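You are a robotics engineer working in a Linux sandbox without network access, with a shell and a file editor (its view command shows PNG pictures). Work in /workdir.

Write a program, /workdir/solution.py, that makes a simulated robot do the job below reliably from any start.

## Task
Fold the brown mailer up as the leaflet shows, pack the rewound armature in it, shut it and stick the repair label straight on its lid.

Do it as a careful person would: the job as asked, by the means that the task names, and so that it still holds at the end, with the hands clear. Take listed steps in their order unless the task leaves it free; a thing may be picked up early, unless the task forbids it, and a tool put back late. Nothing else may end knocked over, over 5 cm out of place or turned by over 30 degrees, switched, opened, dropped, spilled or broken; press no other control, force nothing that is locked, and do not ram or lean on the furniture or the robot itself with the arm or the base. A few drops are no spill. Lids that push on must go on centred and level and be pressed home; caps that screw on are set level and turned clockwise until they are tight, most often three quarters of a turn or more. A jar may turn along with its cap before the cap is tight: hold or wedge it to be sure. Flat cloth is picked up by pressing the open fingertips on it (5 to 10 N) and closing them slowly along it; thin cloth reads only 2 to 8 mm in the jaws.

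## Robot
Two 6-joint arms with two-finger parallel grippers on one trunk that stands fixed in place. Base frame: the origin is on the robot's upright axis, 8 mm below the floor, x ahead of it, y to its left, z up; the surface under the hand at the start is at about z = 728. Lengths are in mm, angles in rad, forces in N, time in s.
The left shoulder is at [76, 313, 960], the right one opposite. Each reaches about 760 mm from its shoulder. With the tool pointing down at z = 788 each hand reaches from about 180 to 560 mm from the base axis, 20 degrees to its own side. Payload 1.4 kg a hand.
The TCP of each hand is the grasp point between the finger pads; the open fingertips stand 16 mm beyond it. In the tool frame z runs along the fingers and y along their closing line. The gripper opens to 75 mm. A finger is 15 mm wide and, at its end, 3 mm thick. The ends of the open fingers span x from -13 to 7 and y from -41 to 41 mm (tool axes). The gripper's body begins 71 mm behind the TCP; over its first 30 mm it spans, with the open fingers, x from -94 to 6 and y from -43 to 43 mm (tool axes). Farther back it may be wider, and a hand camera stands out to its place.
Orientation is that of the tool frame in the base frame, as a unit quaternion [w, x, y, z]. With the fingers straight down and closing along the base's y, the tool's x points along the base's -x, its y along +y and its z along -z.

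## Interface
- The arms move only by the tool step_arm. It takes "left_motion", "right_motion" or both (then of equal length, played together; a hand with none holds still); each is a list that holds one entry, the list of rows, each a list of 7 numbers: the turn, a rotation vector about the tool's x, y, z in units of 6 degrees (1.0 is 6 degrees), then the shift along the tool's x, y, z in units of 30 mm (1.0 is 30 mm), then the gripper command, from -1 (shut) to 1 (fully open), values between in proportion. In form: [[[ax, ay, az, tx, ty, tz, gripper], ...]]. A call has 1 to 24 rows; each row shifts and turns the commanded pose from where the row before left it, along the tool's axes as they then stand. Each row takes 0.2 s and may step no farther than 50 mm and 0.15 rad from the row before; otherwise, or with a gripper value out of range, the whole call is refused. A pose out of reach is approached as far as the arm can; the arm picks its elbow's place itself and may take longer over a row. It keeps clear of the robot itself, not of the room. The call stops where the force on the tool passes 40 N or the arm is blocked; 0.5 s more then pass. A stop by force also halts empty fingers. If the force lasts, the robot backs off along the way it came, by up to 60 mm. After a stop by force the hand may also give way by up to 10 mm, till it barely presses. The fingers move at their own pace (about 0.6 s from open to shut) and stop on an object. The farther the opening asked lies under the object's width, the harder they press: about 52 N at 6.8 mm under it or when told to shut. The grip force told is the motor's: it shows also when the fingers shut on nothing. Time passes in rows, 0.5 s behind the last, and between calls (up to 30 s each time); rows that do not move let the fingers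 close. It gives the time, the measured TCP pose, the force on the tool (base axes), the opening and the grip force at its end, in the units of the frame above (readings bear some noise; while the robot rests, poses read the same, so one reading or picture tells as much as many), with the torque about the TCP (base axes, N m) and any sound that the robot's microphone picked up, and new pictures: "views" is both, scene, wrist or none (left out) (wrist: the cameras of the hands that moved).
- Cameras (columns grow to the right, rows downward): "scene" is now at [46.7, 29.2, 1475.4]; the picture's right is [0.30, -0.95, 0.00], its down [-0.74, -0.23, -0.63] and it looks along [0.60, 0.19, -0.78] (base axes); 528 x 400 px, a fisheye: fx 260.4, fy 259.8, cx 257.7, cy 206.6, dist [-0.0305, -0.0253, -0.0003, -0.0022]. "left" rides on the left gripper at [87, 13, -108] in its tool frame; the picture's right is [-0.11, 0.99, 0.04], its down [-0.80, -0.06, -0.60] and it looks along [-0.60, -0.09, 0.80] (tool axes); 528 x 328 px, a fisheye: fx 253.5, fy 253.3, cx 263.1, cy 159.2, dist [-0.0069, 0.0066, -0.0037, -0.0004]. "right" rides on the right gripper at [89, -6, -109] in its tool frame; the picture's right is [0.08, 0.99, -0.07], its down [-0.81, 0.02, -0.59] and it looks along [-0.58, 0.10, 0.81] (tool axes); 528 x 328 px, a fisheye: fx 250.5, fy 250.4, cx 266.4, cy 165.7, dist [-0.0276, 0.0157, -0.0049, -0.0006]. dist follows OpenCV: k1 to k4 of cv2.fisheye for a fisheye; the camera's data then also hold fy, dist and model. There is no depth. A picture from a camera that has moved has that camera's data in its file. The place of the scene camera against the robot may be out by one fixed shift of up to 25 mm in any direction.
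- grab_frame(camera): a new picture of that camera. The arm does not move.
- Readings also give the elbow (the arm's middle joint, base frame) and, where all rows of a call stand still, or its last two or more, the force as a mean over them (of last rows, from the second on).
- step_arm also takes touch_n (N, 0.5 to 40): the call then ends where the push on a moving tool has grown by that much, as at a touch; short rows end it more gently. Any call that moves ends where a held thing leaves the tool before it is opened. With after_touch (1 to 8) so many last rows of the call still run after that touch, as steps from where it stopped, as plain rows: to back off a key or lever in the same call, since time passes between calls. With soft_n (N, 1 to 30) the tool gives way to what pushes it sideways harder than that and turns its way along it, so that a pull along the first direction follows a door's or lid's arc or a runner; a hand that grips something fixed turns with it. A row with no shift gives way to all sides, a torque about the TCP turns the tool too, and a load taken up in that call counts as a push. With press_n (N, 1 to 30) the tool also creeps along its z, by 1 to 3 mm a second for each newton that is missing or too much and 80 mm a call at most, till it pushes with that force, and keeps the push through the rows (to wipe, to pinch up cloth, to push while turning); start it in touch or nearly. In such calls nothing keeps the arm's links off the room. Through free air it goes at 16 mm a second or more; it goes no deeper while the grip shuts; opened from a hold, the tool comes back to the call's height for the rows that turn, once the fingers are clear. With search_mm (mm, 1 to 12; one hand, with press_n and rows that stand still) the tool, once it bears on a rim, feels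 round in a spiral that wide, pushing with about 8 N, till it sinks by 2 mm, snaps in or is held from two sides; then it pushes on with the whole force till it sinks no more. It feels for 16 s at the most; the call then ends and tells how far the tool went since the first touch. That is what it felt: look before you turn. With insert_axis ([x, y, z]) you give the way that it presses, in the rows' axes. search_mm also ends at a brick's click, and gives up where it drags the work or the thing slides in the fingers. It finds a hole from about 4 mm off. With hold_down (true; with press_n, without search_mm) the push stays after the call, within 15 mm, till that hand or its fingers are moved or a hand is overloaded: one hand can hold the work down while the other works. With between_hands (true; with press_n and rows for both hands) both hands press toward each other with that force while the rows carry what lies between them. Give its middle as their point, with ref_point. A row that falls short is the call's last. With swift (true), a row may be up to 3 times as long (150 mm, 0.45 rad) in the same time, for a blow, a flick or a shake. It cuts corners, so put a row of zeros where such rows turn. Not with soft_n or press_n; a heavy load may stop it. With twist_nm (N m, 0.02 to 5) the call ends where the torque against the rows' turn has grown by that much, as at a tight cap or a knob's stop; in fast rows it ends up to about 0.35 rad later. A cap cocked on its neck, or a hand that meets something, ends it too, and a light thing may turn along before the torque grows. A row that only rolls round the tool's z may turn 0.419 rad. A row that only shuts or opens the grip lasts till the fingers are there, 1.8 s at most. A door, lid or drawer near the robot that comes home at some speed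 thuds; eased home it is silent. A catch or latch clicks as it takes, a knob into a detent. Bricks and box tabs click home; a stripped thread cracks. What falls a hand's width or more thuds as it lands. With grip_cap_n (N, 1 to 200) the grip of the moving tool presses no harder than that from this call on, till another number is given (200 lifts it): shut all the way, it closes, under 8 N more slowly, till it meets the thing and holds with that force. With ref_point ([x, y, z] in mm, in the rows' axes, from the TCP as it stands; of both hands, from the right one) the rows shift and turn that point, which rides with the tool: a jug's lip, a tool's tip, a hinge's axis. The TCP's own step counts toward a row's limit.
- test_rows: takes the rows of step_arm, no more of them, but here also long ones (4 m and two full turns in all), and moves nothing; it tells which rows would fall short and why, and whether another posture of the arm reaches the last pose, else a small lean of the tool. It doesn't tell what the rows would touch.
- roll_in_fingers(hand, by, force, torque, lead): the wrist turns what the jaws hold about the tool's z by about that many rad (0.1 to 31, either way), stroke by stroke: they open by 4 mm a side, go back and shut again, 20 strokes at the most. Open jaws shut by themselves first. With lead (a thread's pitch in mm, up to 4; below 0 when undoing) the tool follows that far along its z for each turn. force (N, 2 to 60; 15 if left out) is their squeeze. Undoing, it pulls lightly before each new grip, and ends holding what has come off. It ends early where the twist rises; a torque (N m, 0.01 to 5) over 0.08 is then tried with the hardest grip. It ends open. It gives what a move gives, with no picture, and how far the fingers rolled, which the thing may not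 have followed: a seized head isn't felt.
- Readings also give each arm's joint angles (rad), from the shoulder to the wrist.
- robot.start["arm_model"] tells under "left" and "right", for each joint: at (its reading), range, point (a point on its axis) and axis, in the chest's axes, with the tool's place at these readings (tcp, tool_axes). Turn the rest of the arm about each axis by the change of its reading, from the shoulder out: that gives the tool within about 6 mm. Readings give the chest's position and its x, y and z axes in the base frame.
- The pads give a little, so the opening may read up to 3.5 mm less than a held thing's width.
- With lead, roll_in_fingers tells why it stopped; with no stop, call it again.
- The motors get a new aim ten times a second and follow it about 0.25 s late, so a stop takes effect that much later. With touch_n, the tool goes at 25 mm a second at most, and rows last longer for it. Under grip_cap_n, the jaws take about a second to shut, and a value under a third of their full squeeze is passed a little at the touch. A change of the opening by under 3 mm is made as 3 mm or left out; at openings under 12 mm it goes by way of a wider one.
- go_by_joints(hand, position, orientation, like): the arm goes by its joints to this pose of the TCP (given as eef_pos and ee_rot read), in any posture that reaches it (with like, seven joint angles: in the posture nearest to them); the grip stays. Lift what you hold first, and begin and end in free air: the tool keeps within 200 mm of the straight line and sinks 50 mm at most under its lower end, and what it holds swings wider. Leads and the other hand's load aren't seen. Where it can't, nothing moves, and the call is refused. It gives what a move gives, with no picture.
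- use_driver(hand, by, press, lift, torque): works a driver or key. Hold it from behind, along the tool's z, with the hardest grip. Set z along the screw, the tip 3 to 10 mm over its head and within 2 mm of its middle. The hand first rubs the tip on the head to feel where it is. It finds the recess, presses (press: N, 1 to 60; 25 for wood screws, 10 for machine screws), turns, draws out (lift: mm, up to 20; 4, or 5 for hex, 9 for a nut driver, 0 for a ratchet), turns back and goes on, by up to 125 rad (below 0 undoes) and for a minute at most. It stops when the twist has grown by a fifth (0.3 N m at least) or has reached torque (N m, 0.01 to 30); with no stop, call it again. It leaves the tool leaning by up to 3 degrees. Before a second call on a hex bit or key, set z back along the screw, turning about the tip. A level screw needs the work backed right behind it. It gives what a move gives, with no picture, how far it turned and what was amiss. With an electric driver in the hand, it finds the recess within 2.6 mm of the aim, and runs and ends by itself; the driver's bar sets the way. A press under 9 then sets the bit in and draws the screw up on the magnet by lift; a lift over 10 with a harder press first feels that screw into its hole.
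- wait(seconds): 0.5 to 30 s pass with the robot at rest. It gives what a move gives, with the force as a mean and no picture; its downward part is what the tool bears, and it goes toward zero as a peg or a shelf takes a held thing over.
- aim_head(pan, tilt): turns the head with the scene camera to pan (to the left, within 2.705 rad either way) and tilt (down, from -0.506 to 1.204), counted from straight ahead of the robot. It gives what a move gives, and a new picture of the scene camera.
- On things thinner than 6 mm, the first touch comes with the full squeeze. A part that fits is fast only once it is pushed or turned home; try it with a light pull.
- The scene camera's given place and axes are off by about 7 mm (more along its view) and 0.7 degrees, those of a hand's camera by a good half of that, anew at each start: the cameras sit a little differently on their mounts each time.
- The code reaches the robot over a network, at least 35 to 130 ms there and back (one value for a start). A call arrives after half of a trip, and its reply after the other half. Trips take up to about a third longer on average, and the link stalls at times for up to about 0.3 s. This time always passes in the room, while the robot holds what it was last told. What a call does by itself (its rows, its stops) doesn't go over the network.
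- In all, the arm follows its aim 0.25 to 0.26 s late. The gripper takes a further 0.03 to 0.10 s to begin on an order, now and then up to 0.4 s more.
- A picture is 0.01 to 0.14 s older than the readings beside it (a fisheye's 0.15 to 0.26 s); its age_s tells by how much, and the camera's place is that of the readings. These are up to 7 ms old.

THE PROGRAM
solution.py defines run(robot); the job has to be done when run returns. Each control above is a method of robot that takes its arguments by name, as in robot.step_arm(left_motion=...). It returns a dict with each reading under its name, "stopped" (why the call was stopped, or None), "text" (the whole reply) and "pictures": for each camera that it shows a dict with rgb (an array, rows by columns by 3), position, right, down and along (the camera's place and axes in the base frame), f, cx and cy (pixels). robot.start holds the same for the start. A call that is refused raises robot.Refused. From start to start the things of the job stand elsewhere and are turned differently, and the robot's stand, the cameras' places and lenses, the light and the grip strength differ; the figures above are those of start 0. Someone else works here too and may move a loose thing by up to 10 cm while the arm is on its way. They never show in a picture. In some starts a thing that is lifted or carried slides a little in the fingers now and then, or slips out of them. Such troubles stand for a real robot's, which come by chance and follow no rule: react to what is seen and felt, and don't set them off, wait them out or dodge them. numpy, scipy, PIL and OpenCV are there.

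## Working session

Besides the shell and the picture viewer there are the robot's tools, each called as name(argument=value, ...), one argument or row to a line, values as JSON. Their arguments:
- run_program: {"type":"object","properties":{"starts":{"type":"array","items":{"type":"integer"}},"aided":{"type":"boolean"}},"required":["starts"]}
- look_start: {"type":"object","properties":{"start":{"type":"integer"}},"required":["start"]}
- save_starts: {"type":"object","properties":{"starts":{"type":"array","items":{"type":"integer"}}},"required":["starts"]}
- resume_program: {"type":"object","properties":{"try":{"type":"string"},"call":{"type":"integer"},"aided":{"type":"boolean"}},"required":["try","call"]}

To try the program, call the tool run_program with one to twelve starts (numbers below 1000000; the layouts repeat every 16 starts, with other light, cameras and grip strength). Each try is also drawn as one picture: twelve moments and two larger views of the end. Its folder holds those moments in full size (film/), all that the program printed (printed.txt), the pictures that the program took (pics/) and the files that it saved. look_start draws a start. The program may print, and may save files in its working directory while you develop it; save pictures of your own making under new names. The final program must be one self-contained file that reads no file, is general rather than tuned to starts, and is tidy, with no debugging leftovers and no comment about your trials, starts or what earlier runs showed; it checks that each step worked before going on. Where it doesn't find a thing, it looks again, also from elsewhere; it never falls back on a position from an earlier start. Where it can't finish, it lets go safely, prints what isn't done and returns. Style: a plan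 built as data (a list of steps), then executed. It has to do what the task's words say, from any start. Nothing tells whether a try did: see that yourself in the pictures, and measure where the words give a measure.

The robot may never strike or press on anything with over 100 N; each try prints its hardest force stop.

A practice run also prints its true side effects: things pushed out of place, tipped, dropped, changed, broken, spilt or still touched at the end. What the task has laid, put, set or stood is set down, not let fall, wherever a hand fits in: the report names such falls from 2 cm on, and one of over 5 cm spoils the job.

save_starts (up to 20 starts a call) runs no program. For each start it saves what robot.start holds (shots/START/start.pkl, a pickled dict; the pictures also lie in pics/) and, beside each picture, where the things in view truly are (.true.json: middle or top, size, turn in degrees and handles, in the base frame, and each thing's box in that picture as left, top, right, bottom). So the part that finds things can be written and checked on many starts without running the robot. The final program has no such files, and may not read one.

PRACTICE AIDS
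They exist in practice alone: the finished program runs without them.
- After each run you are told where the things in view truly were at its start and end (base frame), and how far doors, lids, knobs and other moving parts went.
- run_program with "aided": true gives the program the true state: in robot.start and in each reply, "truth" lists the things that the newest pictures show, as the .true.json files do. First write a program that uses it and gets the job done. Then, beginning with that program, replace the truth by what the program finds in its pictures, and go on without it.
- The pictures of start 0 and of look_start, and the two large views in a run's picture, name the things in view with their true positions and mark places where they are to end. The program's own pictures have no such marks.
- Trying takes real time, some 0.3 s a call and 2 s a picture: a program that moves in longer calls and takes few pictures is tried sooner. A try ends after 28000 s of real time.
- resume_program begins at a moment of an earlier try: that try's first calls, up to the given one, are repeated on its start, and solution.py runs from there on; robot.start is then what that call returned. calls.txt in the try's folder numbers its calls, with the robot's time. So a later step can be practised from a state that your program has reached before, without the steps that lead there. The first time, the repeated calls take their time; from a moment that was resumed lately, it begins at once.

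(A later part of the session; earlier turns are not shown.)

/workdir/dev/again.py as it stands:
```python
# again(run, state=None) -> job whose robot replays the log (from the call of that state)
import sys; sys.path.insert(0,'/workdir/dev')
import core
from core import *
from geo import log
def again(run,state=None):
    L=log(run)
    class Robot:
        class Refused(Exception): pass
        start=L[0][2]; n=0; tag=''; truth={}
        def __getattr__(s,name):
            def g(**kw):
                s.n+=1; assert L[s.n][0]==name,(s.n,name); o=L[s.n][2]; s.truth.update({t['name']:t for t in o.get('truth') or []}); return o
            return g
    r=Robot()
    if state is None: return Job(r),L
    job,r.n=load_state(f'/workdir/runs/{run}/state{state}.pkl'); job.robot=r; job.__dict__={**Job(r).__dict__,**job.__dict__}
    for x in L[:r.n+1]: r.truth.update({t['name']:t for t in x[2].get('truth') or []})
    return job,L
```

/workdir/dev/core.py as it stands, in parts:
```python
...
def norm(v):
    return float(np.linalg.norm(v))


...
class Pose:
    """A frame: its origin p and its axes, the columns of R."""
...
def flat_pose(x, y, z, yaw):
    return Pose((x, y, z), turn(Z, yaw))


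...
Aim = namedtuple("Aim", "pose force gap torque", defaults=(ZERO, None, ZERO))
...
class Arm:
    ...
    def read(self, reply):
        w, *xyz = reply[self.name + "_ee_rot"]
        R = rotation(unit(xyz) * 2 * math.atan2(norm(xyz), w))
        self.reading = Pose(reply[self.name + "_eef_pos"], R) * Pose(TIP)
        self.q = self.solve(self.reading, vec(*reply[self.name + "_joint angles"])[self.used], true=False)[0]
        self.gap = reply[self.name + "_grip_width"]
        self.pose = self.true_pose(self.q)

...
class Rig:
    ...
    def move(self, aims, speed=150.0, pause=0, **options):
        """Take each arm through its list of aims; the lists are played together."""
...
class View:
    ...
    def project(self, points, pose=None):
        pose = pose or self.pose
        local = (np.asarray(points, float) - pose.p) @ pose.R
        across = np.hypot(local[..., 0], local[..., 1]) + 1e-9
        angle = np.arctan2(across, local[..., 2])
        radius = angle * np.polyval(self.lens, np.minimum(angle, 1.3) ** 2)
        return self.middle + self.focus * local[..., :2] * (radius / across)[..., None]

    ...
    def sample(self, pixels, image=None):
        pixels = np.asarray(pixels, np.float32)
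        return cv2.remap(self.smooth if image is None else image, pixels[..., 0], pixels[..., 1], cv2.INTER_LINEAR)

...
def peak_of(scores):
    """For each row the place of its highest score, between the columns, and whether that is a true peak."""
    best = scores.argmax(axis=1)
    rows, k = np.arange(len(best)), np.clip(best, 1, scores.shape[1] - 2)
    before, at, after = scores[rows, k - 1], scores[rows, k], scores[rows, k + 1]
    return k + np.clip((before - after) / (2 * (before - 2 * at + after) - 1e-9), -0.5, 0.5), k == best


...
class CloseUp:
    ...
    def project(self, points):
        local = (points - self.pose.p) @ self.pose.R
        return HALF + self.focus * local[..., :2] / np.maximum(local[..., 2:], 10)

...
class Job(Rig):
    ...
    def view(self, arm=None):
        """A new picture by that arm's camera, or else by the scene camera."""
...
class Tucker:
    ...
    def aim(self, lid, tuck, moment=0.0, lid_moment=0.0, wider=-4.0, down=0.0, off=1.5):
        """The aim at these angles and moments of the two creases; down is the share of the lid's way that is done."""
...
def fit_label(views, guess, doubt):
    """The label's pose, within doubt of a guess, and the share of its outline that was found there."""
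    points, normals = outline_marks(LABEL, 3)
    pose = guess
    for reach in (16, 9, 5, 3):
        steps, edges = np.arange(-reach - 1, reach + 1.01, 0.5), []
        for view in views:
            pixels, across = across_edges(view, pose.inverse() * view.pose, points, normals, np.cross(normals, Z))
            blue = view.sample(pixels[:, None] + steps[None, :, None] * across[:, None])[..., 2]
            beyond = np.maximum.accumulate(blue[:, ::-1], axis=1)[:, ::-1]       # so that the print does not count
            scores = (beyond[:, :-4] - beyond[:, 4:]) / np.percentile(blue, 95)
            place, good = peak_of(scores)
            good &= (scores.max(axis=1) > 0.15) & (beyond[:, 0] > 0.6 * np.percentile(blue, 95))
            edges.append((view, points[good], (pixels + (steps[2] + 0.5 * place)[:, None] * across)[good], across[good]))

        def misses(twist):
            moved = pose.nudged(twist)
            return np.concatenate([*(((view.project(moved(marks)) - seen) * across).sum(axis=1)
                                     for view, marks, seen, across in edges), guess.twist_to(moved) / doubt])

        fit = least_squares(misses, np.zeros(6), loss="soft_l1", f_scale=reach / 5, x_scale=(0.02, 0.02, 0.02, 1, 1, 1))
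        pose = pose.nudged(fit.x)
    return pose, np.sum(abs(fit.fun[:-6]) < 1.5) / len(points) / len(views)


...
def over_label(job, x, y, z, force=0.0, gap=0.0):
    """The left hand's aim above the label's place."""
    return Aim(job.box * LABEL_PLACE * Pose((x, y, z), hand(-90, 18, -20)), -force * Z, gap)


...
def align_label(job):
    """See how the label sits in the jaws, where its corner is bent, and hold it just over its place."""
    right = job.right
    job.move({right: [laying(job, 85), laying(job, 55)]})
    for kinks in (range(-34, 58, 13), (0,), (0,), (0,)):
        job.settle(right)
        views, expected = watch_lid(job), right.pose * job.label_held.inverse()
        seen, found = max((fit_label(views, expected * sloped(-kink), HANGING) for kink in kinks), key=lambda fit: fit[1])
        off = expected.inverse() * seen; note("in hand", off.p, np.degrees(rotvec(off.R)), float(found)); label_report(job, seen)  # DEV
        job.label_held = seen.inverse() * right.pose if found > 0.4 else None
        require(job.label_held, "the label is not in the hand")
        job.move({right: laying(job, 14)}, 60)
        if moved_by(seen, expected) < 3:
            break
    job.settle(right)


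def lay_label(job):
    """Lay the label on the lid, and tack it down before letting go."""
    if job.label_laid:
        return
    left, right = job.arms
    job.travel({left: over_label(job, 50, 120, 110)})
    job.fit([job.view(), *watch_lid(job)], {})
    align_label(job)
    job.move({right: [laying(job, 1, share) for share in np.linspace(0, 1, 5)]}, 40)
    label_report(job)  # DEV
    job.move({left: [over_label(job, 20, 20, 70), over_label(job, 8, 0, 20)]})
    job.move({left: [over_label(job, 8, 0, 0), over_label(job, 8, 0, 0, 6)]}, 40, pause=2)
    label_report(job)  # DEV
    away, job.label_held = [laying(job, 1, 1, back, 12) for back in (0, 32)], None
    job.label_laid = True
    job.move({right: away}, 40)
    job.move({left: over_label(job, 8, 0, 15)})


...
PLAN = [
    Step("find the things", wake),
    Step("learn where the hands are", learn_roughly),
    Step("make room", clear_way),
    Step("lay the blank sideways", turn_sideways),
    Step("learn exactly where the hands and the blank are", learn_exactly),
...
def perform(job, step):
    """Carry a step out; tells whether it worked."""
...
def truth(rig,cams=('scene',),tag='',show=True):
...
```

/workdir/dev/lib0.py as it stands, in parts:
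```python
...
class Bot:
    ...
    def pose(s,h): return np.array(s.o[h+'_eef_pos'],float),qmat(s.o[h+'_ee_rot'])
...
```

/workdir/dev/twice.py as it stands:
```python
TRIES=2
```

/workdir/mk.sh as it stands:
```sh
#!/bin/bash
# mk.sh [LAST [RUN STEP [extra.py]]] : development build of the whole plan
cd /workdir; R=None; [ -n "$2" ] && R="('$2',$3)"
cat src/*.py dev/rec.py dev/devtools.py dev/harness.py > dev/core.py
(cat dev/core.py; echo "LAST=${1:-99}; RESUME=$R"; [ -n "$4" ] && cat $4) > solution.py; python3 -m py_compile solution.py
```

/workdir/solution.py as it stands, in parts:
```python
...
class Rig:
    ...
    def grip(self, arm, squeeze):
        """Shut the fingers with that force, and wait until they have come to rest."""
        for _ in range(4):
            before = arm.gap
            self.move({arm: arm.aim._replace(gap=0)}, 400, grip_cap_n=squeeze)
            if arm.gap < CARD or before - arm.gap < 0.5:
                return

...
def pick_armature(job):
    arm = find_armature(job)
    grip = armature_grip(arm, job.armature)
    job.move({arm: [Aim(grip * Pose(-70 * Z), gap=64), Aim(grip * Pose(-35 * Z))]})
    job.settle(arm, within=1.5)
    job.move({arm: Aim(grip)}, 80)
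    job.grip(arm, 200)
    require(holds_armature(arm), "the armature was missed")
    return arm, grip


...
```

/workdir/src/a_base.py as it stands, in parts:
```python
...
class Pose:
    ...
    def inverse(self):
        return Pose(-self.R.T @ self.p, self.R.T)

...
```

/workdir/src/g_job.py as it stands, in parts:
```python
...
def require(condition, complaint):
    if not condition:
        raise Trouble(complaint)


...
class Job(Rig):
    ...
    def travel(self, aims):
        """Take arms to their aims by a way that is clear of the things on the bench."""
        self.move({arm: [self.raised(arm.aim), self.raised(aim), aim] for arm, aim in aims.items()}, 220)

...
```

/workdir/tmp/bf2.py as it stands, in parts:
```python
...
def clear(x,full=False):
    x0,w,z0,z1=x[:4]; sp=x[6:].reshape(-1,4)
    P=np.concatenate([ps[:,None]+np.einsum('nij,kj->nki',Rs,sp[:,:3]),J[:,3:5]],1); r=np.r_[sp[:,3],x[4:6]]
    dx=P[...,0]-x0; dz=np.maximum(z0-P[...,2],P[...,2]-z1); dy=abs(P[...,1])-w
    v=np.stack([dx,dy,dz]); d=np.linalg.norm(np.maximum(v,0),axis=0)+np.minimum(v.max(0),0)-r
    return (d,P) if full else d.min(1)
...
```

View /workdir/tmp/a.png

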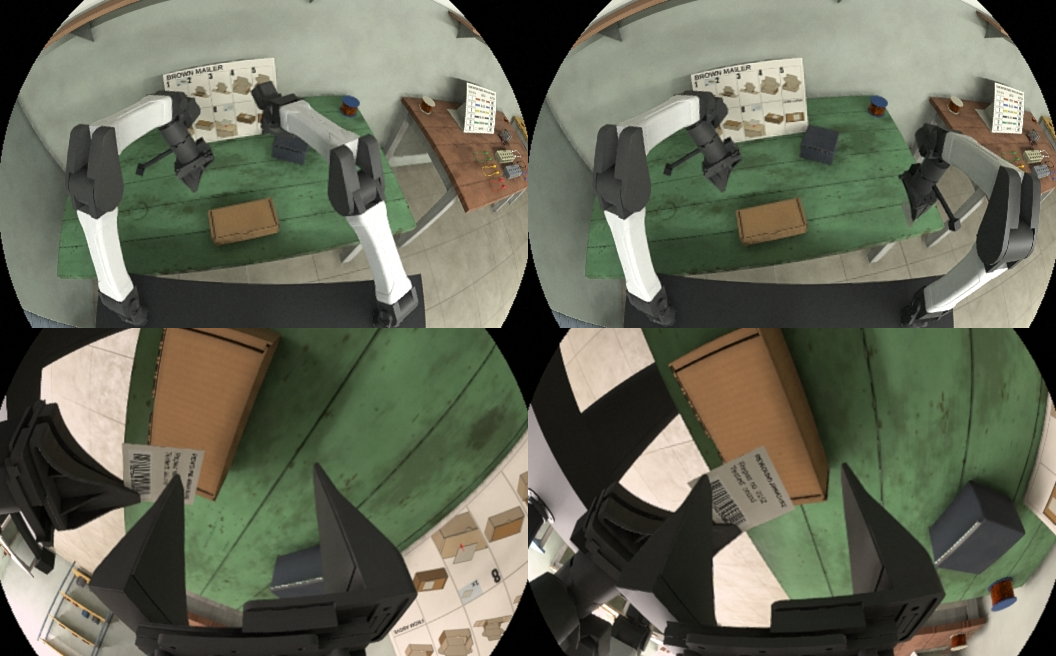

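```bash
cd /workdir && cat > tmp/e.py <<'E'
import sys; sys.path.insert(0,'dev'); from ed import *
sub('m_label','''            beyond = np.maximum.accumulate(blue[:, ::-1], axis=1)[:, ::-1]       # so that the print does not count
            scores = (beyond[:, :-4] - beyond[:, 4:]) / np.percentile(blue, 95)
            place, good = peak_of(scores)
            good &= (scores.max(axis=1) > 0.15) & (beyond[:, 0] > 0.6 * np.percentile(blue, 95))
''','''            white = np.percentile(view.sample(view.project(pose([0.8 * points])))[..., 2], 85) + 1
            beyond = np.maximum.accumulate(blue[:, ::-1], axis=1)[:, ::-1]       # so that the print does not count
            beyond = np.minimum(beyond / white, 1.15)
            scores = beyond[:, :-4] - beyond[:, 4:]
            place, good = peak_of(scores)
            good &= (scores.max(axis=1) > 0.15) & (beyond[:, 0] > 0.6)
''')
E
cp dev/core.py tmp/core_prev.py; python3 tmp/e.py; ./mk.sh 99 "" "" dev/twice.py
cat > tmp/a.py <<'E'
import sys,os,io,contextlib; sys.path.insert(0,'/workdir/dev'); sys.path.insert(0,'/workdir/tmp')
from again import *
import core_prev
new=core.fit_label; O=[]
def fl(vs,g,d):
    a=core_prev.fit_label(vs,g,d); b=new(vs,g,d); key=id(vs[0])
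    if not O or O[-1][0] is not vs[0]: O.append([vs[0],a,b,job.robot.truth['repair label']])
    else: O[-1][1]=max(O[-1][1],a,key=lambda f:f[1]); O[-1][2]=max(O[-1][2],b,key=lambda f:f[1])
    return Pose(a[0].p,a[0].R),a[1]
core.fit_label=fl
for run in sys.argv[1:]:
    O.clear()
    for k in (17,18,19):
        if not os.path.exists(f'runs/{run}/state{k}.pkl'): continue
        job,L=again(run,k)
        with contextlib.redirect_stdout(io.StringIO()):
            try: perform(job,PLAN[k])
            except (AssertionError,IndexError): pass
    def err(p,t): T=job.dev*flat_pose(*t['centre'],t['yaw']+90); return norm((p.p-T.p)[:2])
    print(run,*(f"{a[1]:.2f}>{b[1]:.2f}({err(a[0],t):.0f}>{err(b[0],t):.0f})" for _,a,b,t in O))
E
sed -i "s/^    for x in L\[:r.n+1\]: r.truth.*/&\n    if job.bench_tints is None:\n        for x in L[:r.n+1]:\n            if x[0]=='grab_frame' and not x[3]:\n                c=x[1]['camera']; v=View(x[2]['pictures'][c]); job.bench_seen[c].append(v.bench_tints()[:2])\n                if c=='scene': job.bench_tints=np.median(job.bench_seen[c],axis=0)-v.foot_tints()[:2]/" dev/again.py
(python3 tmp/a.py 111_start36 111_start35 108_start32 108_start12 107_start9 107_start8 > tmp/o1.txt 2>&1 & python3 tmp/a.py 111_start37 111_start38 111_start39 107_start15 108_start14 108_start33 > tmp/o2.txt 2>&1; wait); cat tmp/o1.txt tmp/o2.txt
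```

```text
111_start36 1.00>1.00(3>3) 1.00>1.00(2>2) 0.72>0.72(2>2) 0.86>0.86(1>1) 1.00>1.00(1>1)
111_start35 1.00>1.00(3>3) 0.83>0.82(4>4) 0.90>0.90(3>3) 1.00>1.00(3>3)
108_start32 1.00>1.00(5>5) 1.00>1.00(5>5) 0.78>0.77(1>1) 0.85>0.84(5>5) 0.87>0.87(0>0) 0.87>0.86(2>2) 1.00>1.00(3>3)
108_start12 1.00>1.00(3>3) 0.74>0.74(5>5) 0.75>0.75(8>8) 0.77>0.77(3>3) 1.00>1.00(1>1)
107_start9 1.00>1.00(0>0) 0.99>0.99(1>1) 0.76>0.76(5>5) 0.77>0.77(6>6) 0.83>0.83(6>6) 0.99>0.99(5>5)
107_start8 1.00>1.00(3>3) 1.00>1.00(3>3) 0.82>0.82(2>2) 0.84>0.84(3>3) 1.00>1.00(3>3)
111_start37 1.00>1.00(9>9) 1.00>1.00(9>9) 0.73>0.69(4>4) 0.86>0.84(5>5) 1.00>1.00(4>4)
111_start38 0.99>0.99(3>3) 0.99>0.99(4>4) 0.26>0.54(7>3)
111_start39 1.00>1.00(2>2) 1.00>1.00(3>3) 0.78>0.78(2>2) 0.86>0.86(3>3) 1.00>1.00(4>4)
107_start15 1.00>1.00(4>4) 1.00>1.00(3>3) 0.56>0.54(2>2) 0.77>0.77(2>2) 0.78>0.78(3>3) 1.00>1.00(3>3)
108_start14 1.00>1.00(3>3) 1.00>1.00(2>2) 0.68>0.67(3>3) 1.00>1.00(3>3)
108_start33 1.00>1.00(2>2) 1.00>1.00(3>3) 0.73>0.72(3>3) 0.77>0.78(5>5) 0.99>0.99(4>4)
```

```bash
cd /workdir && cat > tmp/e.py <<'E'
import sys; sys.path.insert(0,'dev'); from ed import *
sub('m_label','''        job.label_held = seen.inverse() * right.pose if found > 0.4 else None
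        require(job.label_held, "the label is not in the hand")
''','''        if found < 0.2:
            job.label_held = None
        require(found > 0.35, "the label does not show in the hand")
        job.label_held = seen.inverse() * right.pose
''')
sub('m_label','''    job.travel({left: over_label(job, 50, 120, 110)})
''','''    job.move({right: Aim(Pose(np.minimum(right.aim.pose.p, (560, -280, np.inf)), right.aim.pose.R))})
    job.travel({left: over_label(job, 50, 120, 110)})
''')
E
python3 tmp/e.py; ./mk.sh 99 "" "" dev/twice.py
```

```text
(no output)
```

run_program(
  starts=[45,35,36,38,40,41],
  aided=true,
)

```text
start 45: the program ran to its end; ended at 932 s after 628 calls; force stops 1, the hardest at 40 N; side effects: none; picture: runs/114_start45/film.png
truly, at the start (base frame, mm): brown mailer middle [517.0, 95.0, 718.0], turned 148.0 degrees; rewound armature middle [639.0, 310.0, 734.0], turned -92.0 degrees; brown mailer inside top [515.0, 91.0, 719.0], turned 148.0 degrees; repair label middle [467.0, -336.0, 792.0], turned -75.0 degrees; label feeder middle [515.0, -323.0, 754.0], turned -75.0 degrees; brown mailer right inner wall middle [354.0, 198.0, 718.0], turned to -0.0 degrees (shut 90.0, open 0.0); brown mailer right wall top middle [381.0, 181.0, 718.0], turned to -0.0 degrees (shut 90.0, open 0.0); brown mailer right front ear middle [460.0, 219.0, 718.0], turned to -0.0 degrees (shut 90.0, open 0.0); brown mailer right outer wall middle [409.0, 163.0, 718.0], turned to -0.0 degrees (shut 90.0, open 0.0)
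truly, at the end (base frame, mm): repair label middle [392.0, 28.0, 776.0], turned -72.0 degrees; brown mailer left wall top middle [355.0, 138.0, 776.0], turned to 93.9 degrees (shut 90.0, open 0.0); brown mailer left outer wall middle [354.0, 141.0, 747.0], turned to 89.6 degrees (shut 90.0, open 0.0); brown mailer left lid wing middle [359.0, 131.0, 753.0], turned to 90.2 degrees (shut 90.0, open 0.0); brown mailer left inner wall middle [356.0, 135.0, 748.0], turned to 85.4 degrees (shut 90.0, open 0.0); label feeder middle [515.0, -323.0, 754.0], turned -74.0 degrees; brown mailer lid middle [384.0, 48.0, 775.0], turned to 91.5 degrees (shut 90.0, open 0.0); brown mailer back wall middle [428.0, 62.0, 747.0], turned to 91.3 degrees (shut 90.0, open 0.0); brown mailer front wall middle [340.0, 33.0, 747.0], turned to 89.1 degrees (shut 90.0, open 0.0); brown mailer right wall top middle [414.0, -43.0, 776.0], turned to 93.9 degrees (shut 90.0, open 0.0); brown mailer right outer wall middle [415.0, -46.0, 747.0], turned to 89.6 degrees (shut 90.0, open 0.0); brown mailer right inner wall middle [413.0, -39.0, 748.0], turned to 85.4 degrees (shut 90.0, open 0.0)
truly, parts that move: brown mailer right inner wall turns from 90 (shut) to 0 (open) degrees: -0 at the start, -0 to 105.8 on the way, 85.4 at the end; brown mailer right wall top turns from 90 (shut) to 0 (open) degrees: -0 at the start, -0 to 97.3 on the way, 93.9 at the end; brown mailer right front ear turns from 90 (shut) to 0 (open) degrees: -0 at the start, -17 to 168.6 on the way, 89.4 at the end; brown mailer right outer wall turns from 90 (shut) to 0 (open) degrees: -0 at the start, -3.3 to 90.4 on the way, 89.6 at the end; brown mailer right back ear turns from 90 (shut) to 0 (open) degrees: 0 at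 the start, -22.6 to 149.7 on the way, 89.3 at the end; brown mailer back wall turns from 90 (shut) to 0 (open) degrees: -0 at the start, -0 to 146 on the way, 91.3 at the end; brown mailer right lid wing turns from 90 (shut) to 0 (open) degrees: 0 at the start, -0.1 to 171.9 on the way, 90.5 at the end; brown mailer front wall turns from 90 (shut) to 0 (open) degrees: 0 at the start, 0 to 144.2 on the way, 89.1 at the end

start 35: the program ran to its end; ended at 901 s after 619 calls; force stops 0; side effects: none; picture: runs/114_start35/film.png
truly, at the start (base frame, mm): brown mailer middle [380.0, 21.0, 729.0], turned 110.0 degrees; rewound armature middle [446.0, 264.0, 746.0], turned 77.0 degrees; brown mailer inside top [377.0, 19.0, 731.0], turned 110.0 degrees; repair label middle [336.0, -315.0, 803.0], turned -94.0 degrees; brown mailer left back ear middle [351.0, -113.0, 729.0], turned to 0.0 degrees (shut 90.0, open 0.0); brown mailer left lid wing middle [277.0, -133.0, 729.0], turned to 0.0 degrees (shut 90.0, open 0.0); brown mailer back wall middle [309.0, -6.0, 729.0], turned to -0.0 degrees (shut 90.0, open 0.0); brown mailer lid middle [239.0, -31.0, 729.0], turned to -0.0 degrees (shut 90.0, open 0.0); brown mailer left outer wall middle [425.0, -99.0, 729.0], turned to -0.0 degrees (shut 90.0, open 0.0); brown mailer left wall top middle [436.0, -130.0, 729.0], turned to -0.0 degrees (shut 90.0, open 0.0); brown mailer left inner wall middle [447.0, -160.0, 729.0], turned to -0.0 degrees (shut 90.0, open 0.0); brown mailer tuck flap middle [173.0, -56.0, 729.0], turned to -0.0 degrees (shut 90.0, open 0.0); brown mailer left front ear middle [490.0, -61.0, 729.0], turned to -0.0 degrees (shut 90.0, open 0.0); label feeder middle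 [386.0, -318.0, 765.0], turned -94.0 degrees; brown mailer front wall middle [452.0, 47.0, 729.0], turned to 0.0 degrees (shut 90.0, open 0.0); brown mailer right lid wing middle [202.0, 70.0, 729.0], turned to 0.0 degrees (shut 90.0, open 0.0)
truly, at the end (base frame, mm): repair label middle [397.0, 65.0, 788.0], turned -87.0 degrees; label feeder middle [386.0, -319.0, 765.0], turned -94.0 degrees; brown mailer left wall top middle [386.0, 181.0, 788.0], turned to 94.5 degrees (shut 90.0, open 0.0); brown mailer left outer wall middle [386.0, 184.0, 759.0], turned to 89.6 degrees (shut 90.0, open 0.0); brown mailer left lid wing middle [388.0, 173.0, 765.0], turned to 89.4 degrees (shut 90.0, open 0.0); brown mailer left inner wall middle [386.0, 177.0, 759.0], turned to 84.8 degrees (shut 90.0, open 0.0); brown mailer lid middle [392.0, 86.0, 786.0], turned to 91.5 degrees (shut 90.0, open 0.0); brown mailer front wall middle [345.0, 83.0, 758.0], turned to 89.1 degrees (shut 90.0, open 0.0); brown mailer back wall middle [437.0, 88.0, 759.0], turned to 91.3 degrees (shut 90.0, open 0.0); brown mailer right wall top middle [397.0, -9.0, 788.0], turned to 91.7 degrees (shut 90.0, open 0.0); brown mailer right outer wall middle [397.0, -13.0, 759.0], turned to 89.5 degrees (shut 90.0, open 0.0); brown mailer right inner wall middle [397.0, -6.0, 759.0], turned to 87.6 degrees (shut 90.0, open 0.0); leaflet middle [693.0, 132.0, 860.0], turned -77.0 degrees
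truly, parts that move: brown mailer left back ear turns from 90 (shut) to 0 (open) degrees: 0 at the start, -21.8 to 155.1 on the way, 89.4 at the end; brown mailer left lid wing turns from 90 (shut) to 0 (open) degrees: 0 at the start, -1 to 172 on the way, 89.4 at the end; brown mailer back wall turns from 90 (shut) to 0 (open) degrees: -0 at the start, -0 to 145.6 on the way, 91.3 at the end; brown mailer lid turns from 90 (shut) to 0 (open) degrees: -0 at the start, -1 to 91.5 on the way, 91.5 at the end; brown mailer left outer wall turns from 90 (shut) to 0 (open) degrees: -0 at the start, -0 to 90.4 on the way, 89.6 at the end; brown mailer left wall top turns from 90 (shut) to 0 (open) degrees: -0 at the start, -1.4 to 98.3 on the way, 94.5 at the end; brown mailer left inner wall turns from 90 (shut) to 0 (open) degrees: -0 at the start, -0.6 to 111.5 on the way, 84.8 at the end; brown mailer tuck flap turns from 90 (shut) to 0 (open) degrees: -0 at the start, -1.5 to 129.5 on the way, 88.1 at the end

start 36: the program ran to its end; ended at 918 s after 605 calls; force stops 0; side effects: none; picture: runs/114_start36/film.png
truly, at the start (base frame, mm): brown mailer middle [442.0, 21.0, 715.0], turned -55.0 degrees; rewound armature middle [352.0, 258.0, 732.0], turned 174.0 degrees; brown mailer inside top [446.0, 23.0, 717.0], turned -55.0 degrees; repair label middle [428.0, -301.0, 789.0], turned -109.0 degrees; brown mailer left inner wall middle [331.0, 178.0, 715.0], turned to -0.0 degrees (shut 90.0, open 0.0); brown mailer left wall top middle [349.0, 152.0, 715.0], turned to -0.0 degrees (shut 90.0, open 0.0); brown mailer left outer wall middle [368.0, 125.0, 715.0], turned to -0.0 degrees (shut 90.0, open 0.0); brown mailer left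 back ear middle [436.0, 158.0, 715.0], turned to 0.0 degrees (shut 90.0, open 0.0); brown mailer front wall middle [381.0, -23.0, 715.0], turned to 0.0 degrees (shut 90.0, open 0.0); brown mailer left front ear middle [315.0, 71.0, 715.0], turned to -0.0 degrees (shut 90.0, open 0.0); brown mailer right front ear middle [449.0, -116.0, 715.0], turned to -0.0 degrees (shut 90.0, open 0.0); brown mailer left lid wing middle [502.0, 196.0, 715.0], turned to 0.0 degrees (shut 90.0, open 0.0); brown mailer back wall middle [504.0, 65.0, 715.0], turned to -0.0 degrees (shut 90.0, open 0.0); brown mailer right outer wall middle [517.0, -83.0, 715.0], turned to -0.0 degrees (shut 90.0, open 0.0); brown mailer right wall top middle [536.0, -110.0, 715.0], turned to -0.0 degrees (shut 90.0, open 0.0); label feeder middle [475.0, -317.0, 751.0], turned -109.0 degrees
truly, at the end (base frame, mm): brown mailer middle [408.0, 92.0, 715.0], turned -86.0 degrees; repair label middle [411.0, 70.0, 774.0], turned -87.0 degrees; brown mailer left wall top middle [400.0, 187.0, 774.0], turned to 91.2 degrees (shut 90.0, open 0.0); label feeder middle [464.0, -317.0, 751.0], turned -106.0 degrees; brown mailer left outer wall middle [400.0, 190.0, 745.0], turned to 89.5 degrees (shut 90.0, open 0.0); brown mailer left inner wall middle [400.0, 183.0, 745.0], turned to 88.1 degrees (shut 90.0, open 0.0); brown mailer left lid wing middle [403.0, 177.0, 751.0], turned to 93.3 degrees (shut 90.0, open 0.0); brown mailer lid middle [408.0, 92.0, 772.0], turned to 91.5 degrees (shut 90.0, open 0.0); brown mailer front wall middle [361.0, 88.0, 744.0], turned to 89.1 degrees (shut 90.0, open 0.0); brown mailer back wall middle [453.0, 95.0, 745.0], turned to 91.3 degrees (shut 90.0, open 0.0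); brown mailer right wall top middle [415.0, -3.0, 774.0], turned to 88.4 degrees (shut 90.0, open 0.0); brown mailer right outer wall middle [415.0, -7.0, 745.0], turned to 89.5 degrees (shut 90.0, open 0.0); brown mailer right inner wall middle [415.0, 0.0, 746.0], turned to 90.9 degrees (shut 90.0, open 0.0)
truly, parts that move: brown mailer left inner wall turns from 90 (shut) to 0 (open) degrees: -0 at the start, -0 to 110.9 on the way, 88.1 at the end; brown mailer left wall top turns from 90 (shut) to 0 (open) degrees: -0 at the start, -0 to 98.5 on the way, 91.2 at the end; brown mailer left outer wall turns from 90 (shut) to 0 (open) degrees: -0 at the start, -0 to 90.4 on the way, 89.5 at the end; brown mailer left back ear turns from 90 (shut) to 0 (open) degrees: 0 at the start, -18.9 to 154 on the way, 89.4 at the end; brown mailer front wall turns from 90 (shut) to 0 (open) degrees: 0 at the start, 0 to 144.8 on the way, 89.1 at the end; brown mailer left front ear turns from 90 (shut) to 0 (open) degrees: -0 at the start, -18.4 to 170.3 on the way, 89.7 at the end; brown mailer right front ear turns from 90 (shut) to 0 (open) degrees: -0 at the start, -18.4 to 168.7 on the way, 89.4 at the end; brown mailer left lid wing turns from 90 (shut) to 0 (open) degrees: 0 at the start, -0.2 to 172 on the way, 93.3 at the end

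start 38: the program ran to its end; ended at 926 s after 635 calls; force stops 0; side effects: none; picture: runs/114_start38/film.png
truly, at the start (base frame, mm): brown mailer middle [466.0, 95.0, 713.0], turned 26.0 degrees; rewound armature middle [578.0, 438.0, 730.0], turned -109.0 degrees; brown mailer inside top [464.0, 99.0, 715.0], turned 26.0 degrees; repair label middle [635.0, -89.0, 787.0], turned -108.0 degrees; brown mailer tuck flap middle [368.0, 294.0, 713.0], turned to -0.0 degrees (shut 90.0, open 0.0)
truly, at the end (base frame, mm): brown mailer middle [387.0, 53.0, 713.0], turned -76.0 degrees; repair label middle [391.0, 31.0, 772.0], turned -75.0 degrees; brown mailer left wall top middle [364.0, 146.0, 772.0], turned to 93.5 degrees (shut 90.0, open 0.0); brown mailer left outer wall middle [363.0, 149.0, 743.0], turned to 89.6 degrees (shut 90.0, open 0.0); brown mailer left inner wall middle [365.0, 142.0, 743.0], turned to 85.8 degrees (shut 90.0, open 0.0); brown mailer left lid wing middle [368.0, 138.0, 749.0], turned to 90.8 degrees (shut 90.0, open 0.0); brown mailer lid middle [387.0, 53.0, 770.0], turned to 91.5 degrees (shut 90.0, open 0.0); brown mailer back wall middle [431.0, 64.0, 743.0], turned to 91.3 degrees (shut 90.0, open 0.0); brown mailer front wall middle [341.0, 42.0, 743.0], turned to 89.1 degrees (shut 90.0, open 0.0); brown mailer right wall top middle [409.0, -39.0, 772.0], turned to 93.8 degrees (shut 90.0, open 0.0); brown mailer right outer wall middle [410.0, -43.0, 743.0], turned to 89.6 degrees (shut 90.0, open 0.0); brown mailer right inner wall middle [408.0, -36.0, 743.0], turned to 85.5 degrees (shut 90.0, open 0.0)
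truly, parts that move: brown mailer tuck flap turns from 90 (shut) to 0 (open) degrees: -0 at the start, -1.3 to 129.3 on the way, 88.1 at the end; brown mailer lid turns from 90 (shut) to 0 (open) degrees: -0 at the start, -1.6 to 91.5 on the way, 91.5 at the end; brown mailer left lid wing turns from 90 (shut) to 0 (open) degrees: 0 at the start, -0.3 to 172 on the way, 90.8 at the end; brown mailer right lid wing turns from 90 (shut) to 0 (open) degrees: 0 at the start, 0 to 169.8 on the way, 88.9 at the end; brown mailer back wall turns from 90 (shut) to 0 (open) degrees: -0 at the start, -0 to 146.2 on the way, 91.3 at the end; brown mailer left back ear turns from 90 (shut) to 0 (open) degrees: 0 at the start, -23.2 to 151 on the way, 89.4 at the end; brown mailer left outer wall turns from 90 (shut) to 0 (open) degrees: -0 at the start, -0.6 to 90.4 on the way, 89.6 at the end; brown mailer right back ear turns from 90 (shut) to 0 (open) degrees: 0 at the start, -23.2 to 147 on the way, 89.4 at the end

start 40: the program ran to its end; ended at 913 s after 632 calls; force stops 0; side effects: none; picture: runs/114_start40/film.png
truly, at the start (base frame, mm): brown mailer middle [323.0, -43.0, 728.0], turned -96.0 degrees; rewound armature middle [318.0, 256.0, 745.0], turned -40.0 degrees; brown mailer inside top [327.0, -43.0, 730.0], turned -96.0 degrees; repair label middle [262.0, -366.0, 802.0], turned -106.0 degrees; brown mailer right inner wall middle [304.0, -235.0, 728.0], turned to -0.0 degrees (shut 90.0, open 0.0); label feeder middle [310.0, -379.0, 764.0], turned -106.0 degrees; brown mailer right wall top middle [307.0, -203.0, 728.0], turned to -0.0 degrees (shut 90.0, open 0.0); brown mailer right outer wall middle [310.0, -170.0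, 728.0], turned to -0.0 degrees (shut 90.0, open 0.0); brown mailer right back ear middle [386.0, -165.0, 728.0], turned to 0.0 degrees (shut 90.0, open 0.0); brown mailer left front ear middle [260.0, 79.0, 728.0], turned to -0.0 degrees (shut 90.0, open 0.0); brown mailer left outer wall middle [336.0, 85.0, 728.0], turned to -0.0 degrees (shut 90.0, open 0.0); brown mailer front wall middle [248.0, -35.0, 728.0], turned to 0.0 degrees (shut 90.0, open 0.0); brown mailer right front ear middle [238.0, -150.0, 728.0], turned to -0.0 degrees (shut 90.0, open 0.0); brown mailer right lid wing middle [462.0, -165.0, 728.0], turned to 0.0 degrees (shut 90.0, open 0.0); brown mailer left wall top middle [339.0, 117.0, 728.0], turned to -0.0 degrees (shut 90.0, open 0.0); brown mailer left inner wall middle [342.0, 149.0, 728.0], turned to -0.0 degrees (shut 90.0, open 0.0)
truly, at the end (base frame, mm): brown mailer middle [386.0, -11.0, 728.0], turned -61.0 degrees; repair label middle [395.0, -31.0, 787.0], turned -60.0 degrees; label feeder middle [309.0, -374.0, 764.0], turned -110.0 degrees; brown mailer left wall top middle [340.0, 72.0, 787.0], turned to 91.5 degrees (shut 90.0, open 0.0); brown mailer right wall top middle [432.0, -95.0, 788.0], turned to 90.0 degrees (shut 90.0, open 0.0); brown mailer left back ear middle [362.0, 84.0, 756.0], turned to 89.4 degrees (shut 90.0, open 0.0); brown mailer left outer wall middle [338.0, 75.0, 758.0], turned to 89.5 degrees (shut 90.0, open 0.0); brown mailer right outer wall middle [433.0, -98.0, 758.0], turned to 89.5 degrees (shut 90.0, open 0.0); brown mailer left inner wall middle [341.0, 69.0, 759.0], turned to 87.8 degrees (shut 90.0, open 0.0); brown mailer left lid wing middle [345.0, 65.0, 764.0], turned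 to 91.9 degrees (shut 90.0, open 0.0); brown mailer right inner wall middle [430.0, -91.0, 759.0], turned to 89.3 degrees (shut 90.0, open 0.0); brown mailer front wall middle [344.0, -34.0, 758.0], turned to 89.1 degrees (shut 90.0, open 0.0); brown mailer tuck flap middle [347.0, -33.0, 757.0], turned to 88.1 degrees (shut 90.0, open 0.0); brown mailer lid middle [386.0, -11.0, 785.0], turned to 91.5 degrees (shut 90.0, open 0.0); brown mailer back wall middle [426.0, 11.0, 758.0], turned to 91.3 degrees (shut 90.0, open 0.0); leaflet middle [685.0, -201.0, 860.0], turned -101.0 degrees
truly, parts that move: brown mailer right inner wall turns from 90 (shut) to 0 (open) degrees: -0 at the start, -0 to 111 on the way, 89.3 at the end; brown mailer right wall top turns from 90 (shut) to 0 (open) degrees: -0 at the start, -0 to 98.3 on the way, 90 at the end; brown mailer right outer wall turns from 90 (shut) to 0 (open) degrees: -0 at the start, -0 to 90.4 on the way, 89.5 at the end; brown mailer right back ear turns from 90 (shut) to 0 (open) degrees: 0 at the start, -16.5 to 151.9 on the way, 89.4 at the end; brown mailer left front ear turns from 90 (shut) to 0 (open) degrees: -0 at the start, -23.4 to 166.6 on the way, 89.5 at the end; brown mailer left outer wall turns from 90 (shut) to 0 (open) degrees: -0 at the start, -0 to 90.4 on the way, 89.5 at the end; brown mailer front wall turns from 90 (shut) to 0 (open) degrees: 0 at the start, 0 to 146.6 on the way, 89.1 at the end; brown mailer right front ear turns from 90 (shut) to 0 (open) degrees: -0 at the start, -23.4 to 170.1 on the way, 89.5 at the end

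start 41: the program ran to its end; ended at 908 s after 612 calls; force stops 0; side effects: none; picture: runs/114_start41/film.png
truly, at the start (base frame, mm): brown mailer middle [410.0, 242.0, 717.0], turned -143.0 degrees; rewound armature middle [445.0, 472.0, 734.0], turned -124.0 degrees; brown mailer inside top [413.0, 239.0, 719.0], turned -143.0 degrees; repair label middle [492.0, -316.0, 791.0], turned -62.0 degrees; label feeder middle [536.0, -293.0, 753.0], turned -62.0 degrees; brown mailer front wall middle [365.0, 303.0, 717.0], turned to 0.0 degrees (shut 90.0, open 0.0); brown mailer right front ear middle [273.0, 233.0, 717.0], turned to -0.0 degrees (shut 90.0, open 0.0); brown mailer left front ear middle [458.0, 370.0, 717.0], turned to -0.0 degrees (shut 90.0, open 0.0)
truly, at the end (base frame, mm): repair label middle [410.0, 87.0, 776.0], turned -59.0 degrees; brown mailer left wall top middle [350.0, 189.0, 776.0], turned to 93.9 degrees (shut 90.0, open 0.0); brown mailer left outer wall middle [348.0, 192.0, 747.0], turned to 89.6 degrees (shut 90.0, open 0.0); brown mailer left lid wing middle [355.0, 182.0, 753.0], turned to 90.9 degrees (shut 90.0, open 0.0); brown mailer left inner wall middle [352.0, 185.0, 747.0], turned to 85.3 degrees (shut 90.0, open 0.0); label feeder middle [535.0, -294.0, 753.0], turned -61.0 degrees; brown mailer lid middle [399.0, 107.0, 774.0], turned to 91.5 degrees (shut 90.0, open 0.0); brown mailer back wall middle [438.0, 131.0, 747.0], turned to 91.3 degrees (shut 90.0, open 0.0); brown mailer front wall middle [359.0, 83.0, 746.0], turned to 89.1 degrees (shut 90.0, open 0.0); brown mailer right wall top middle [448.0, 26.0, 776.0], turned to 94.0 degrees (shut 90.0, open 0.0); brown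 mailer right inner wall middle [446.0, 29.0, 747.0], turned to 85.3 degrees (shut 90.0, open 0.0); brown mailer right outer wall middle [450.0, 23.0, 747.0], turned to 89.6 degrees (shut 90.0, open 0.0)
truly, parts that move: brown mailer front wall turns from 90 (shut) to 0 (open) degrees: 0 at the start, 0 to 143.8 on the way, 89.1 at the end; brown mailer right front ear turns from 90 (shut) to 0 (open) degrees: -0 at the start, -16 to 166.9 on the way, 89.4 at the end; brown mailer left front ear turns from 90 (shut) to 0 (open) degrees: -0 at the start, -16 to 171.8 on the way, 89.4 at the end; brown mailer right outer wall turns from 90 (shut) to 0 (open) degrees: -0 at the start, -0 to 90.4 on the way, 89.6 at the end; brown mailer left outer wall turns from 90 (shut) to 0 (open) degrees: -0 at the start, -0 to 90.4 on the way, 89.6 at the end; brown mailer right wall top turns from 90 (shut) to 0 (open) degrees: -0 at the start, -0 to 96.7 on the way, 94 at the end; brown mailer left wall top turns from 90 (shut) to 0 (open) degrees: -0 at the start, -0.8 to 98.7 on the way, 93.9 at the end; brown mailer right inner wall turns from 90 (shut) to 0 (open) degrees: 0 at the start, 0 to 105.5 on the way, 85.3 at the end
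```

```bash
cd /workdir && ./sum.sh 112 | cut -c1-330
```

```text
== 114_start35 last 619:19 slides 5 FB 86/86 86/71 ears 102/92/99/88 draws 2 95/92 wings 89/92/42 lid 92/88 ARM [0.1 4.8 20.5 LAB [2.9 -1.1 -0.5] -0.4   STOP (left hand): the held thing left t518, 'latch_side')] 
== 114_start36 last 605:19 slides 3 FB 86/85 86/66 ears 101/91/100/93 draws 2 91/88 wings 93/91/43 lid 92/88 ARM [1.3 6.7 21.5 LAB [0.5 -1.9 -0.5] -1.6  {'label feeder': (544, 11)}
== 114_start38 last 635:19 slides 6 FB 86/86 86/68 ears 100/89/100/87 draws 2 94/94 wings 91/88/40 lid 92/88 ARM [-0.2 7.7 21.5 LAB [-3. -2.4 -0.5] 1.1  
== 114_start40 last 632:19 slides 4 FB 87/85 87/70 ears 99/87/101/90 draws 2 92/90 wings 92/91/43 lid 92/88 ARM [0.8 8.7 21.5 LAB [-2.6 -1.3 -0.5] 1.4  {'label feeder': (563, 5)} NEAR bend_flap:r10 NEAR leave:r10 STOP (right hand): the held thing left 518, 'latch_side')]  STOP (left hand): the held thing left t518, 'latch_side')
== 114_start41 last 612:19 slides 3 FB 85/86 86/71 ears 102/83/99/90 draws 2 95/94 wings 91/92/41 lid 92/88 ARM [0.3 7.7 21.5 LAB [-2.2 -3. -0.5] -0.2   STOP (right hand): the held thing left 518, 'latch_side')] 
== 114_start45 last 628:19 slides 6 FB 86/86 86/70 ears 100/87/100/89 draws 2 94/94 wings 90/91/43 lid 92/88 ARM [-0.3 5.8 20.5 LAB [-0. -0.9 -1.5] -0.1   STOP (right hand): the held thing left 518, 'latch_side')]  STOP (left hand): the held thing left t518, 'latch_side')]  STOP (left hand): the force on the tool, 'pick_armature
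```

```bash
cd /workdir && ls runs | tail -9 && grep -h "pick_armature" runs/114_start45/out.txt | cut -c1-600; cat dev/forces.py; python3 dev/forces.py 32 114_start45 114_start35 114_start36 114_start38 114_start40 114_start41
```

```text
111_start38
111_start39
111_start45
114_start35
114_start36
114_start38
114_start40
114_start41
114_start45
 look |  look | packed [0.3 0.5 0.6] | armature [652. 312. 714.7] -90.0 0.89 | STOPPED row 3 (left hand): the force on the tool passed its limit at 40 N (the rea [(1666, 'pack'), (1618, 'pick_armature')] |  look err 2,2,-0 | nudged [22.7 6.5 31.9] | down [-0.6 5.6 30.1] |  look | packed [1.2 1.3 1.5] | ARM [-0.3 5.8 20.5] -1.3 34 | #416 12:pack (388, 80, -85) | 
# forces.py RUNS...: calls whose force reading at the end exceeds LIM, or which were stopped
import sys,glob,re; sys.path.insert(0,'/workdir/dev')
from core import *
from geo import log
I=lambda v:' '.join(str(int(round(x))) for x in v)
for r in sorted(sum((glob.glob(f'/workdir/runs/{a}*') for a in sys.argv[2:]),[])):
    name=r.split('/')[-1]; L=log(name); steps=[(int(n),int(k)) for n,k in re.findall(r'#(\d+) (\d+):',open(r+'/out.txt').read())]; job=load_state(r+'/state2.pkl')[0]
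    for i,(nm,kw,o,tag) in enumerate(L):
        if nm!='step_arm': continue
        for a in job.arms:
            F=vec(*o[a.name+'_force'])
            if norm(F)>float(sys.argv[1]) or 'limit' in (o['stopped'] or '') and a.name in o['stopped'][:40]:
                a.read(o); print(name,i,'step',next((k for n,k in steps if n>=i),'?'),a.name[0],'F',I(F),'p',I(a.pose.p),'z',I(100*a.pose.R[:,2]),'STOP' if o['stopped'] else '')
114_start45 389 step 12 l F -2 0 2 p 637 314 738 z 58 1 -82 STOP
```

```bash
cd /workdir && cat > tmp/a.py <<'E'
import sys,os; sys.path.insert(0,'/workdir/dev')
from again import *
job,L=again('114_start45',12); print(job.level, job.dev.p)
for i in range(383,398):
    nm,kw,o,tag=L[i]
    if nm=='grab_frame': t={t['name']:t for t in o['truth']}.get('rewound armature'); print(i,kw,t and (job.dev(t['centre']),t['yaw'])); continue
    a=job.left; a.read(o); print(i,nm,a.pose.p,a.q,'gap',a.gap,'F',o['left_force'],(o['stopped'] or '')[:300])
print(a.pose.R)
cv2.imwrite('tmp/a.png',[x for x in L[380:389] if x[0]=='grab_frame'][-1][2]['pictures']['left']['rgb'][...,::-1])
E
python3 tmp/a.py
```

```text
714.7271050467168 [ 9.6 -1.6 -1.8]
383 {'camera': 'left'} (array([646.7, 312.2, 732.2]), -92.0)
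384 {'camera': 'right'} (array([646.7, 312.2, 732.2]), -92.0)
385 step_arm [330.6 330.3 889. ] [-0.1  0.2  1.9  1.1  1.5 -0.3] gap 74.7 F [-1.9, -0.2, -0.4] 
386 step_arm [552.8 306.9 842.6] [ 0.1  0.5  1.8  0.3  1.6 -1.4] gap 74.7 F [-8.4, 0.1, 0.6] 
387 {'camera': 'left'} (array([646.7, 312.2, 732.2]), -92.0)
388 step_arm [629.3 316.7 755.7] [ 0.1  0.9  1.6  0.1  1.6 -1.6] gap 64.0 F [-6.2, -0.4, 1.9] 
389 step_arm [644.3 316.  735.3] [ 0.1  1.   1.5  0.1  1.6 -1.6] gap 64.0 F [-1.7, 0.1, 2.1] stopped in row 3 (left hand): the force on the tool passed its limit at 40 N (the readings are from after the stop); the commanded pose is now the measured one
390 go_by_joints [644.3 315.7 735.4] [ 0.1  1.   1.5  0.1  1.6 -1.6] gap 64.0 F [-0.6, 0.2, 1.7] 
391 go_by_joints [644.3 315.7 735.3] [ 0.1  1.   1.5  0.1  1.6 -1.6] gap 64.0 F [-0.1, 0.2, 0.5] 
392 step_arm [651.3 316.5 734.8] [ 0.1  1.   1.4  0.1  1.6 -1.6] gap 64.0 F [-7.2, 0.3, 4.8] 
393 step_arm [652.3 317.6 735. ] [ 0.1  1.   1.4  0.1  1.6 -1.6] gap 34.8 F [-3.2, -0.4, 4.1] 
394 step_arm [652.3 317.6 735. ] [ 0.1  1.   1.4  0.1  1.6 -1.6] gap 34.8 F [-3.2, -1.1, 3.6] 
395 step_arm [351.6 332.9 748.9] [ 0.1  0.3  2.5  0.1  1.6 -1.4] gap 34.8 F [-0.2, 1.3, -2.8] 
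396 step_arm [353.4 313.9 749. ] [ 0.2  0.3  2.5  0.1  1.6 -1.4] gap 34.8 F [-6.1, 2.3, 0.0] 
397 step_arm [353.2 314.2 748.8] [ 0.2  0.3  2.5  0.1  1.6 -1.4] gap 34.8 F [-1.6, 1.5, -2.6] 
[[-0.1  1.   0.3]
 [ 1.   0.1  0.1]
 [ 0.   0.3 -1. ]]
```

View /workdir/tmp/a.png

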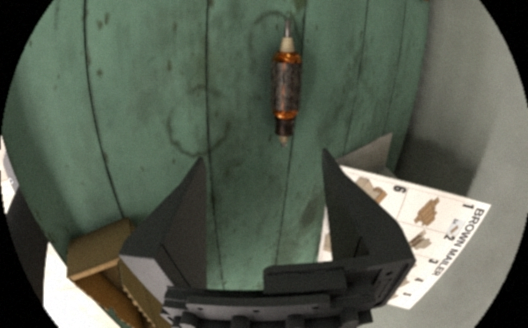

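```bash
cd /workdir && cat > tmp/e.py <<'E'
import sys; sys.path.insert(0,'dev'); from ed import *
sub('k_pack','''    job.move({arm: Aim(grip)}, 80)
''','''    sunk = max(0, job.level + 2 + 35 * abs(grip.R[2, 1]) - grip.p[2])     # a leaning hand closes as it goes down
    job.move({arm: [Aim(grip * Pose(sunk / grip.R[2, 2] * Z)), Aim(grip, gap=38)]}, 45)
''')
E
python3 tmp/e.py
cat > fin.sh <<'E'
#!/bin/bash
# fin.sh : the final, self-contained build
cd /workdir; cat src/*.py | grep -v '# DEV$' > solution.py; python3 -m py_compile solution.py; cp solution.py final.py
echo "$(wc -l < solution.py) lines, $(awk 'length>120' solution.py | wc -l) too long; $(md5sum < solution.py)"; python3 -m pyflakes solution.py 2>/dev/null
E
chmod +x fin.sh; ./fin.sh; grep -n "note(\|peek(\|report(\|truth" solution.py
```

```text
2130 lines, 11 too long; 01c6aafb25679234a8c0130dfb7c8f70  -
```

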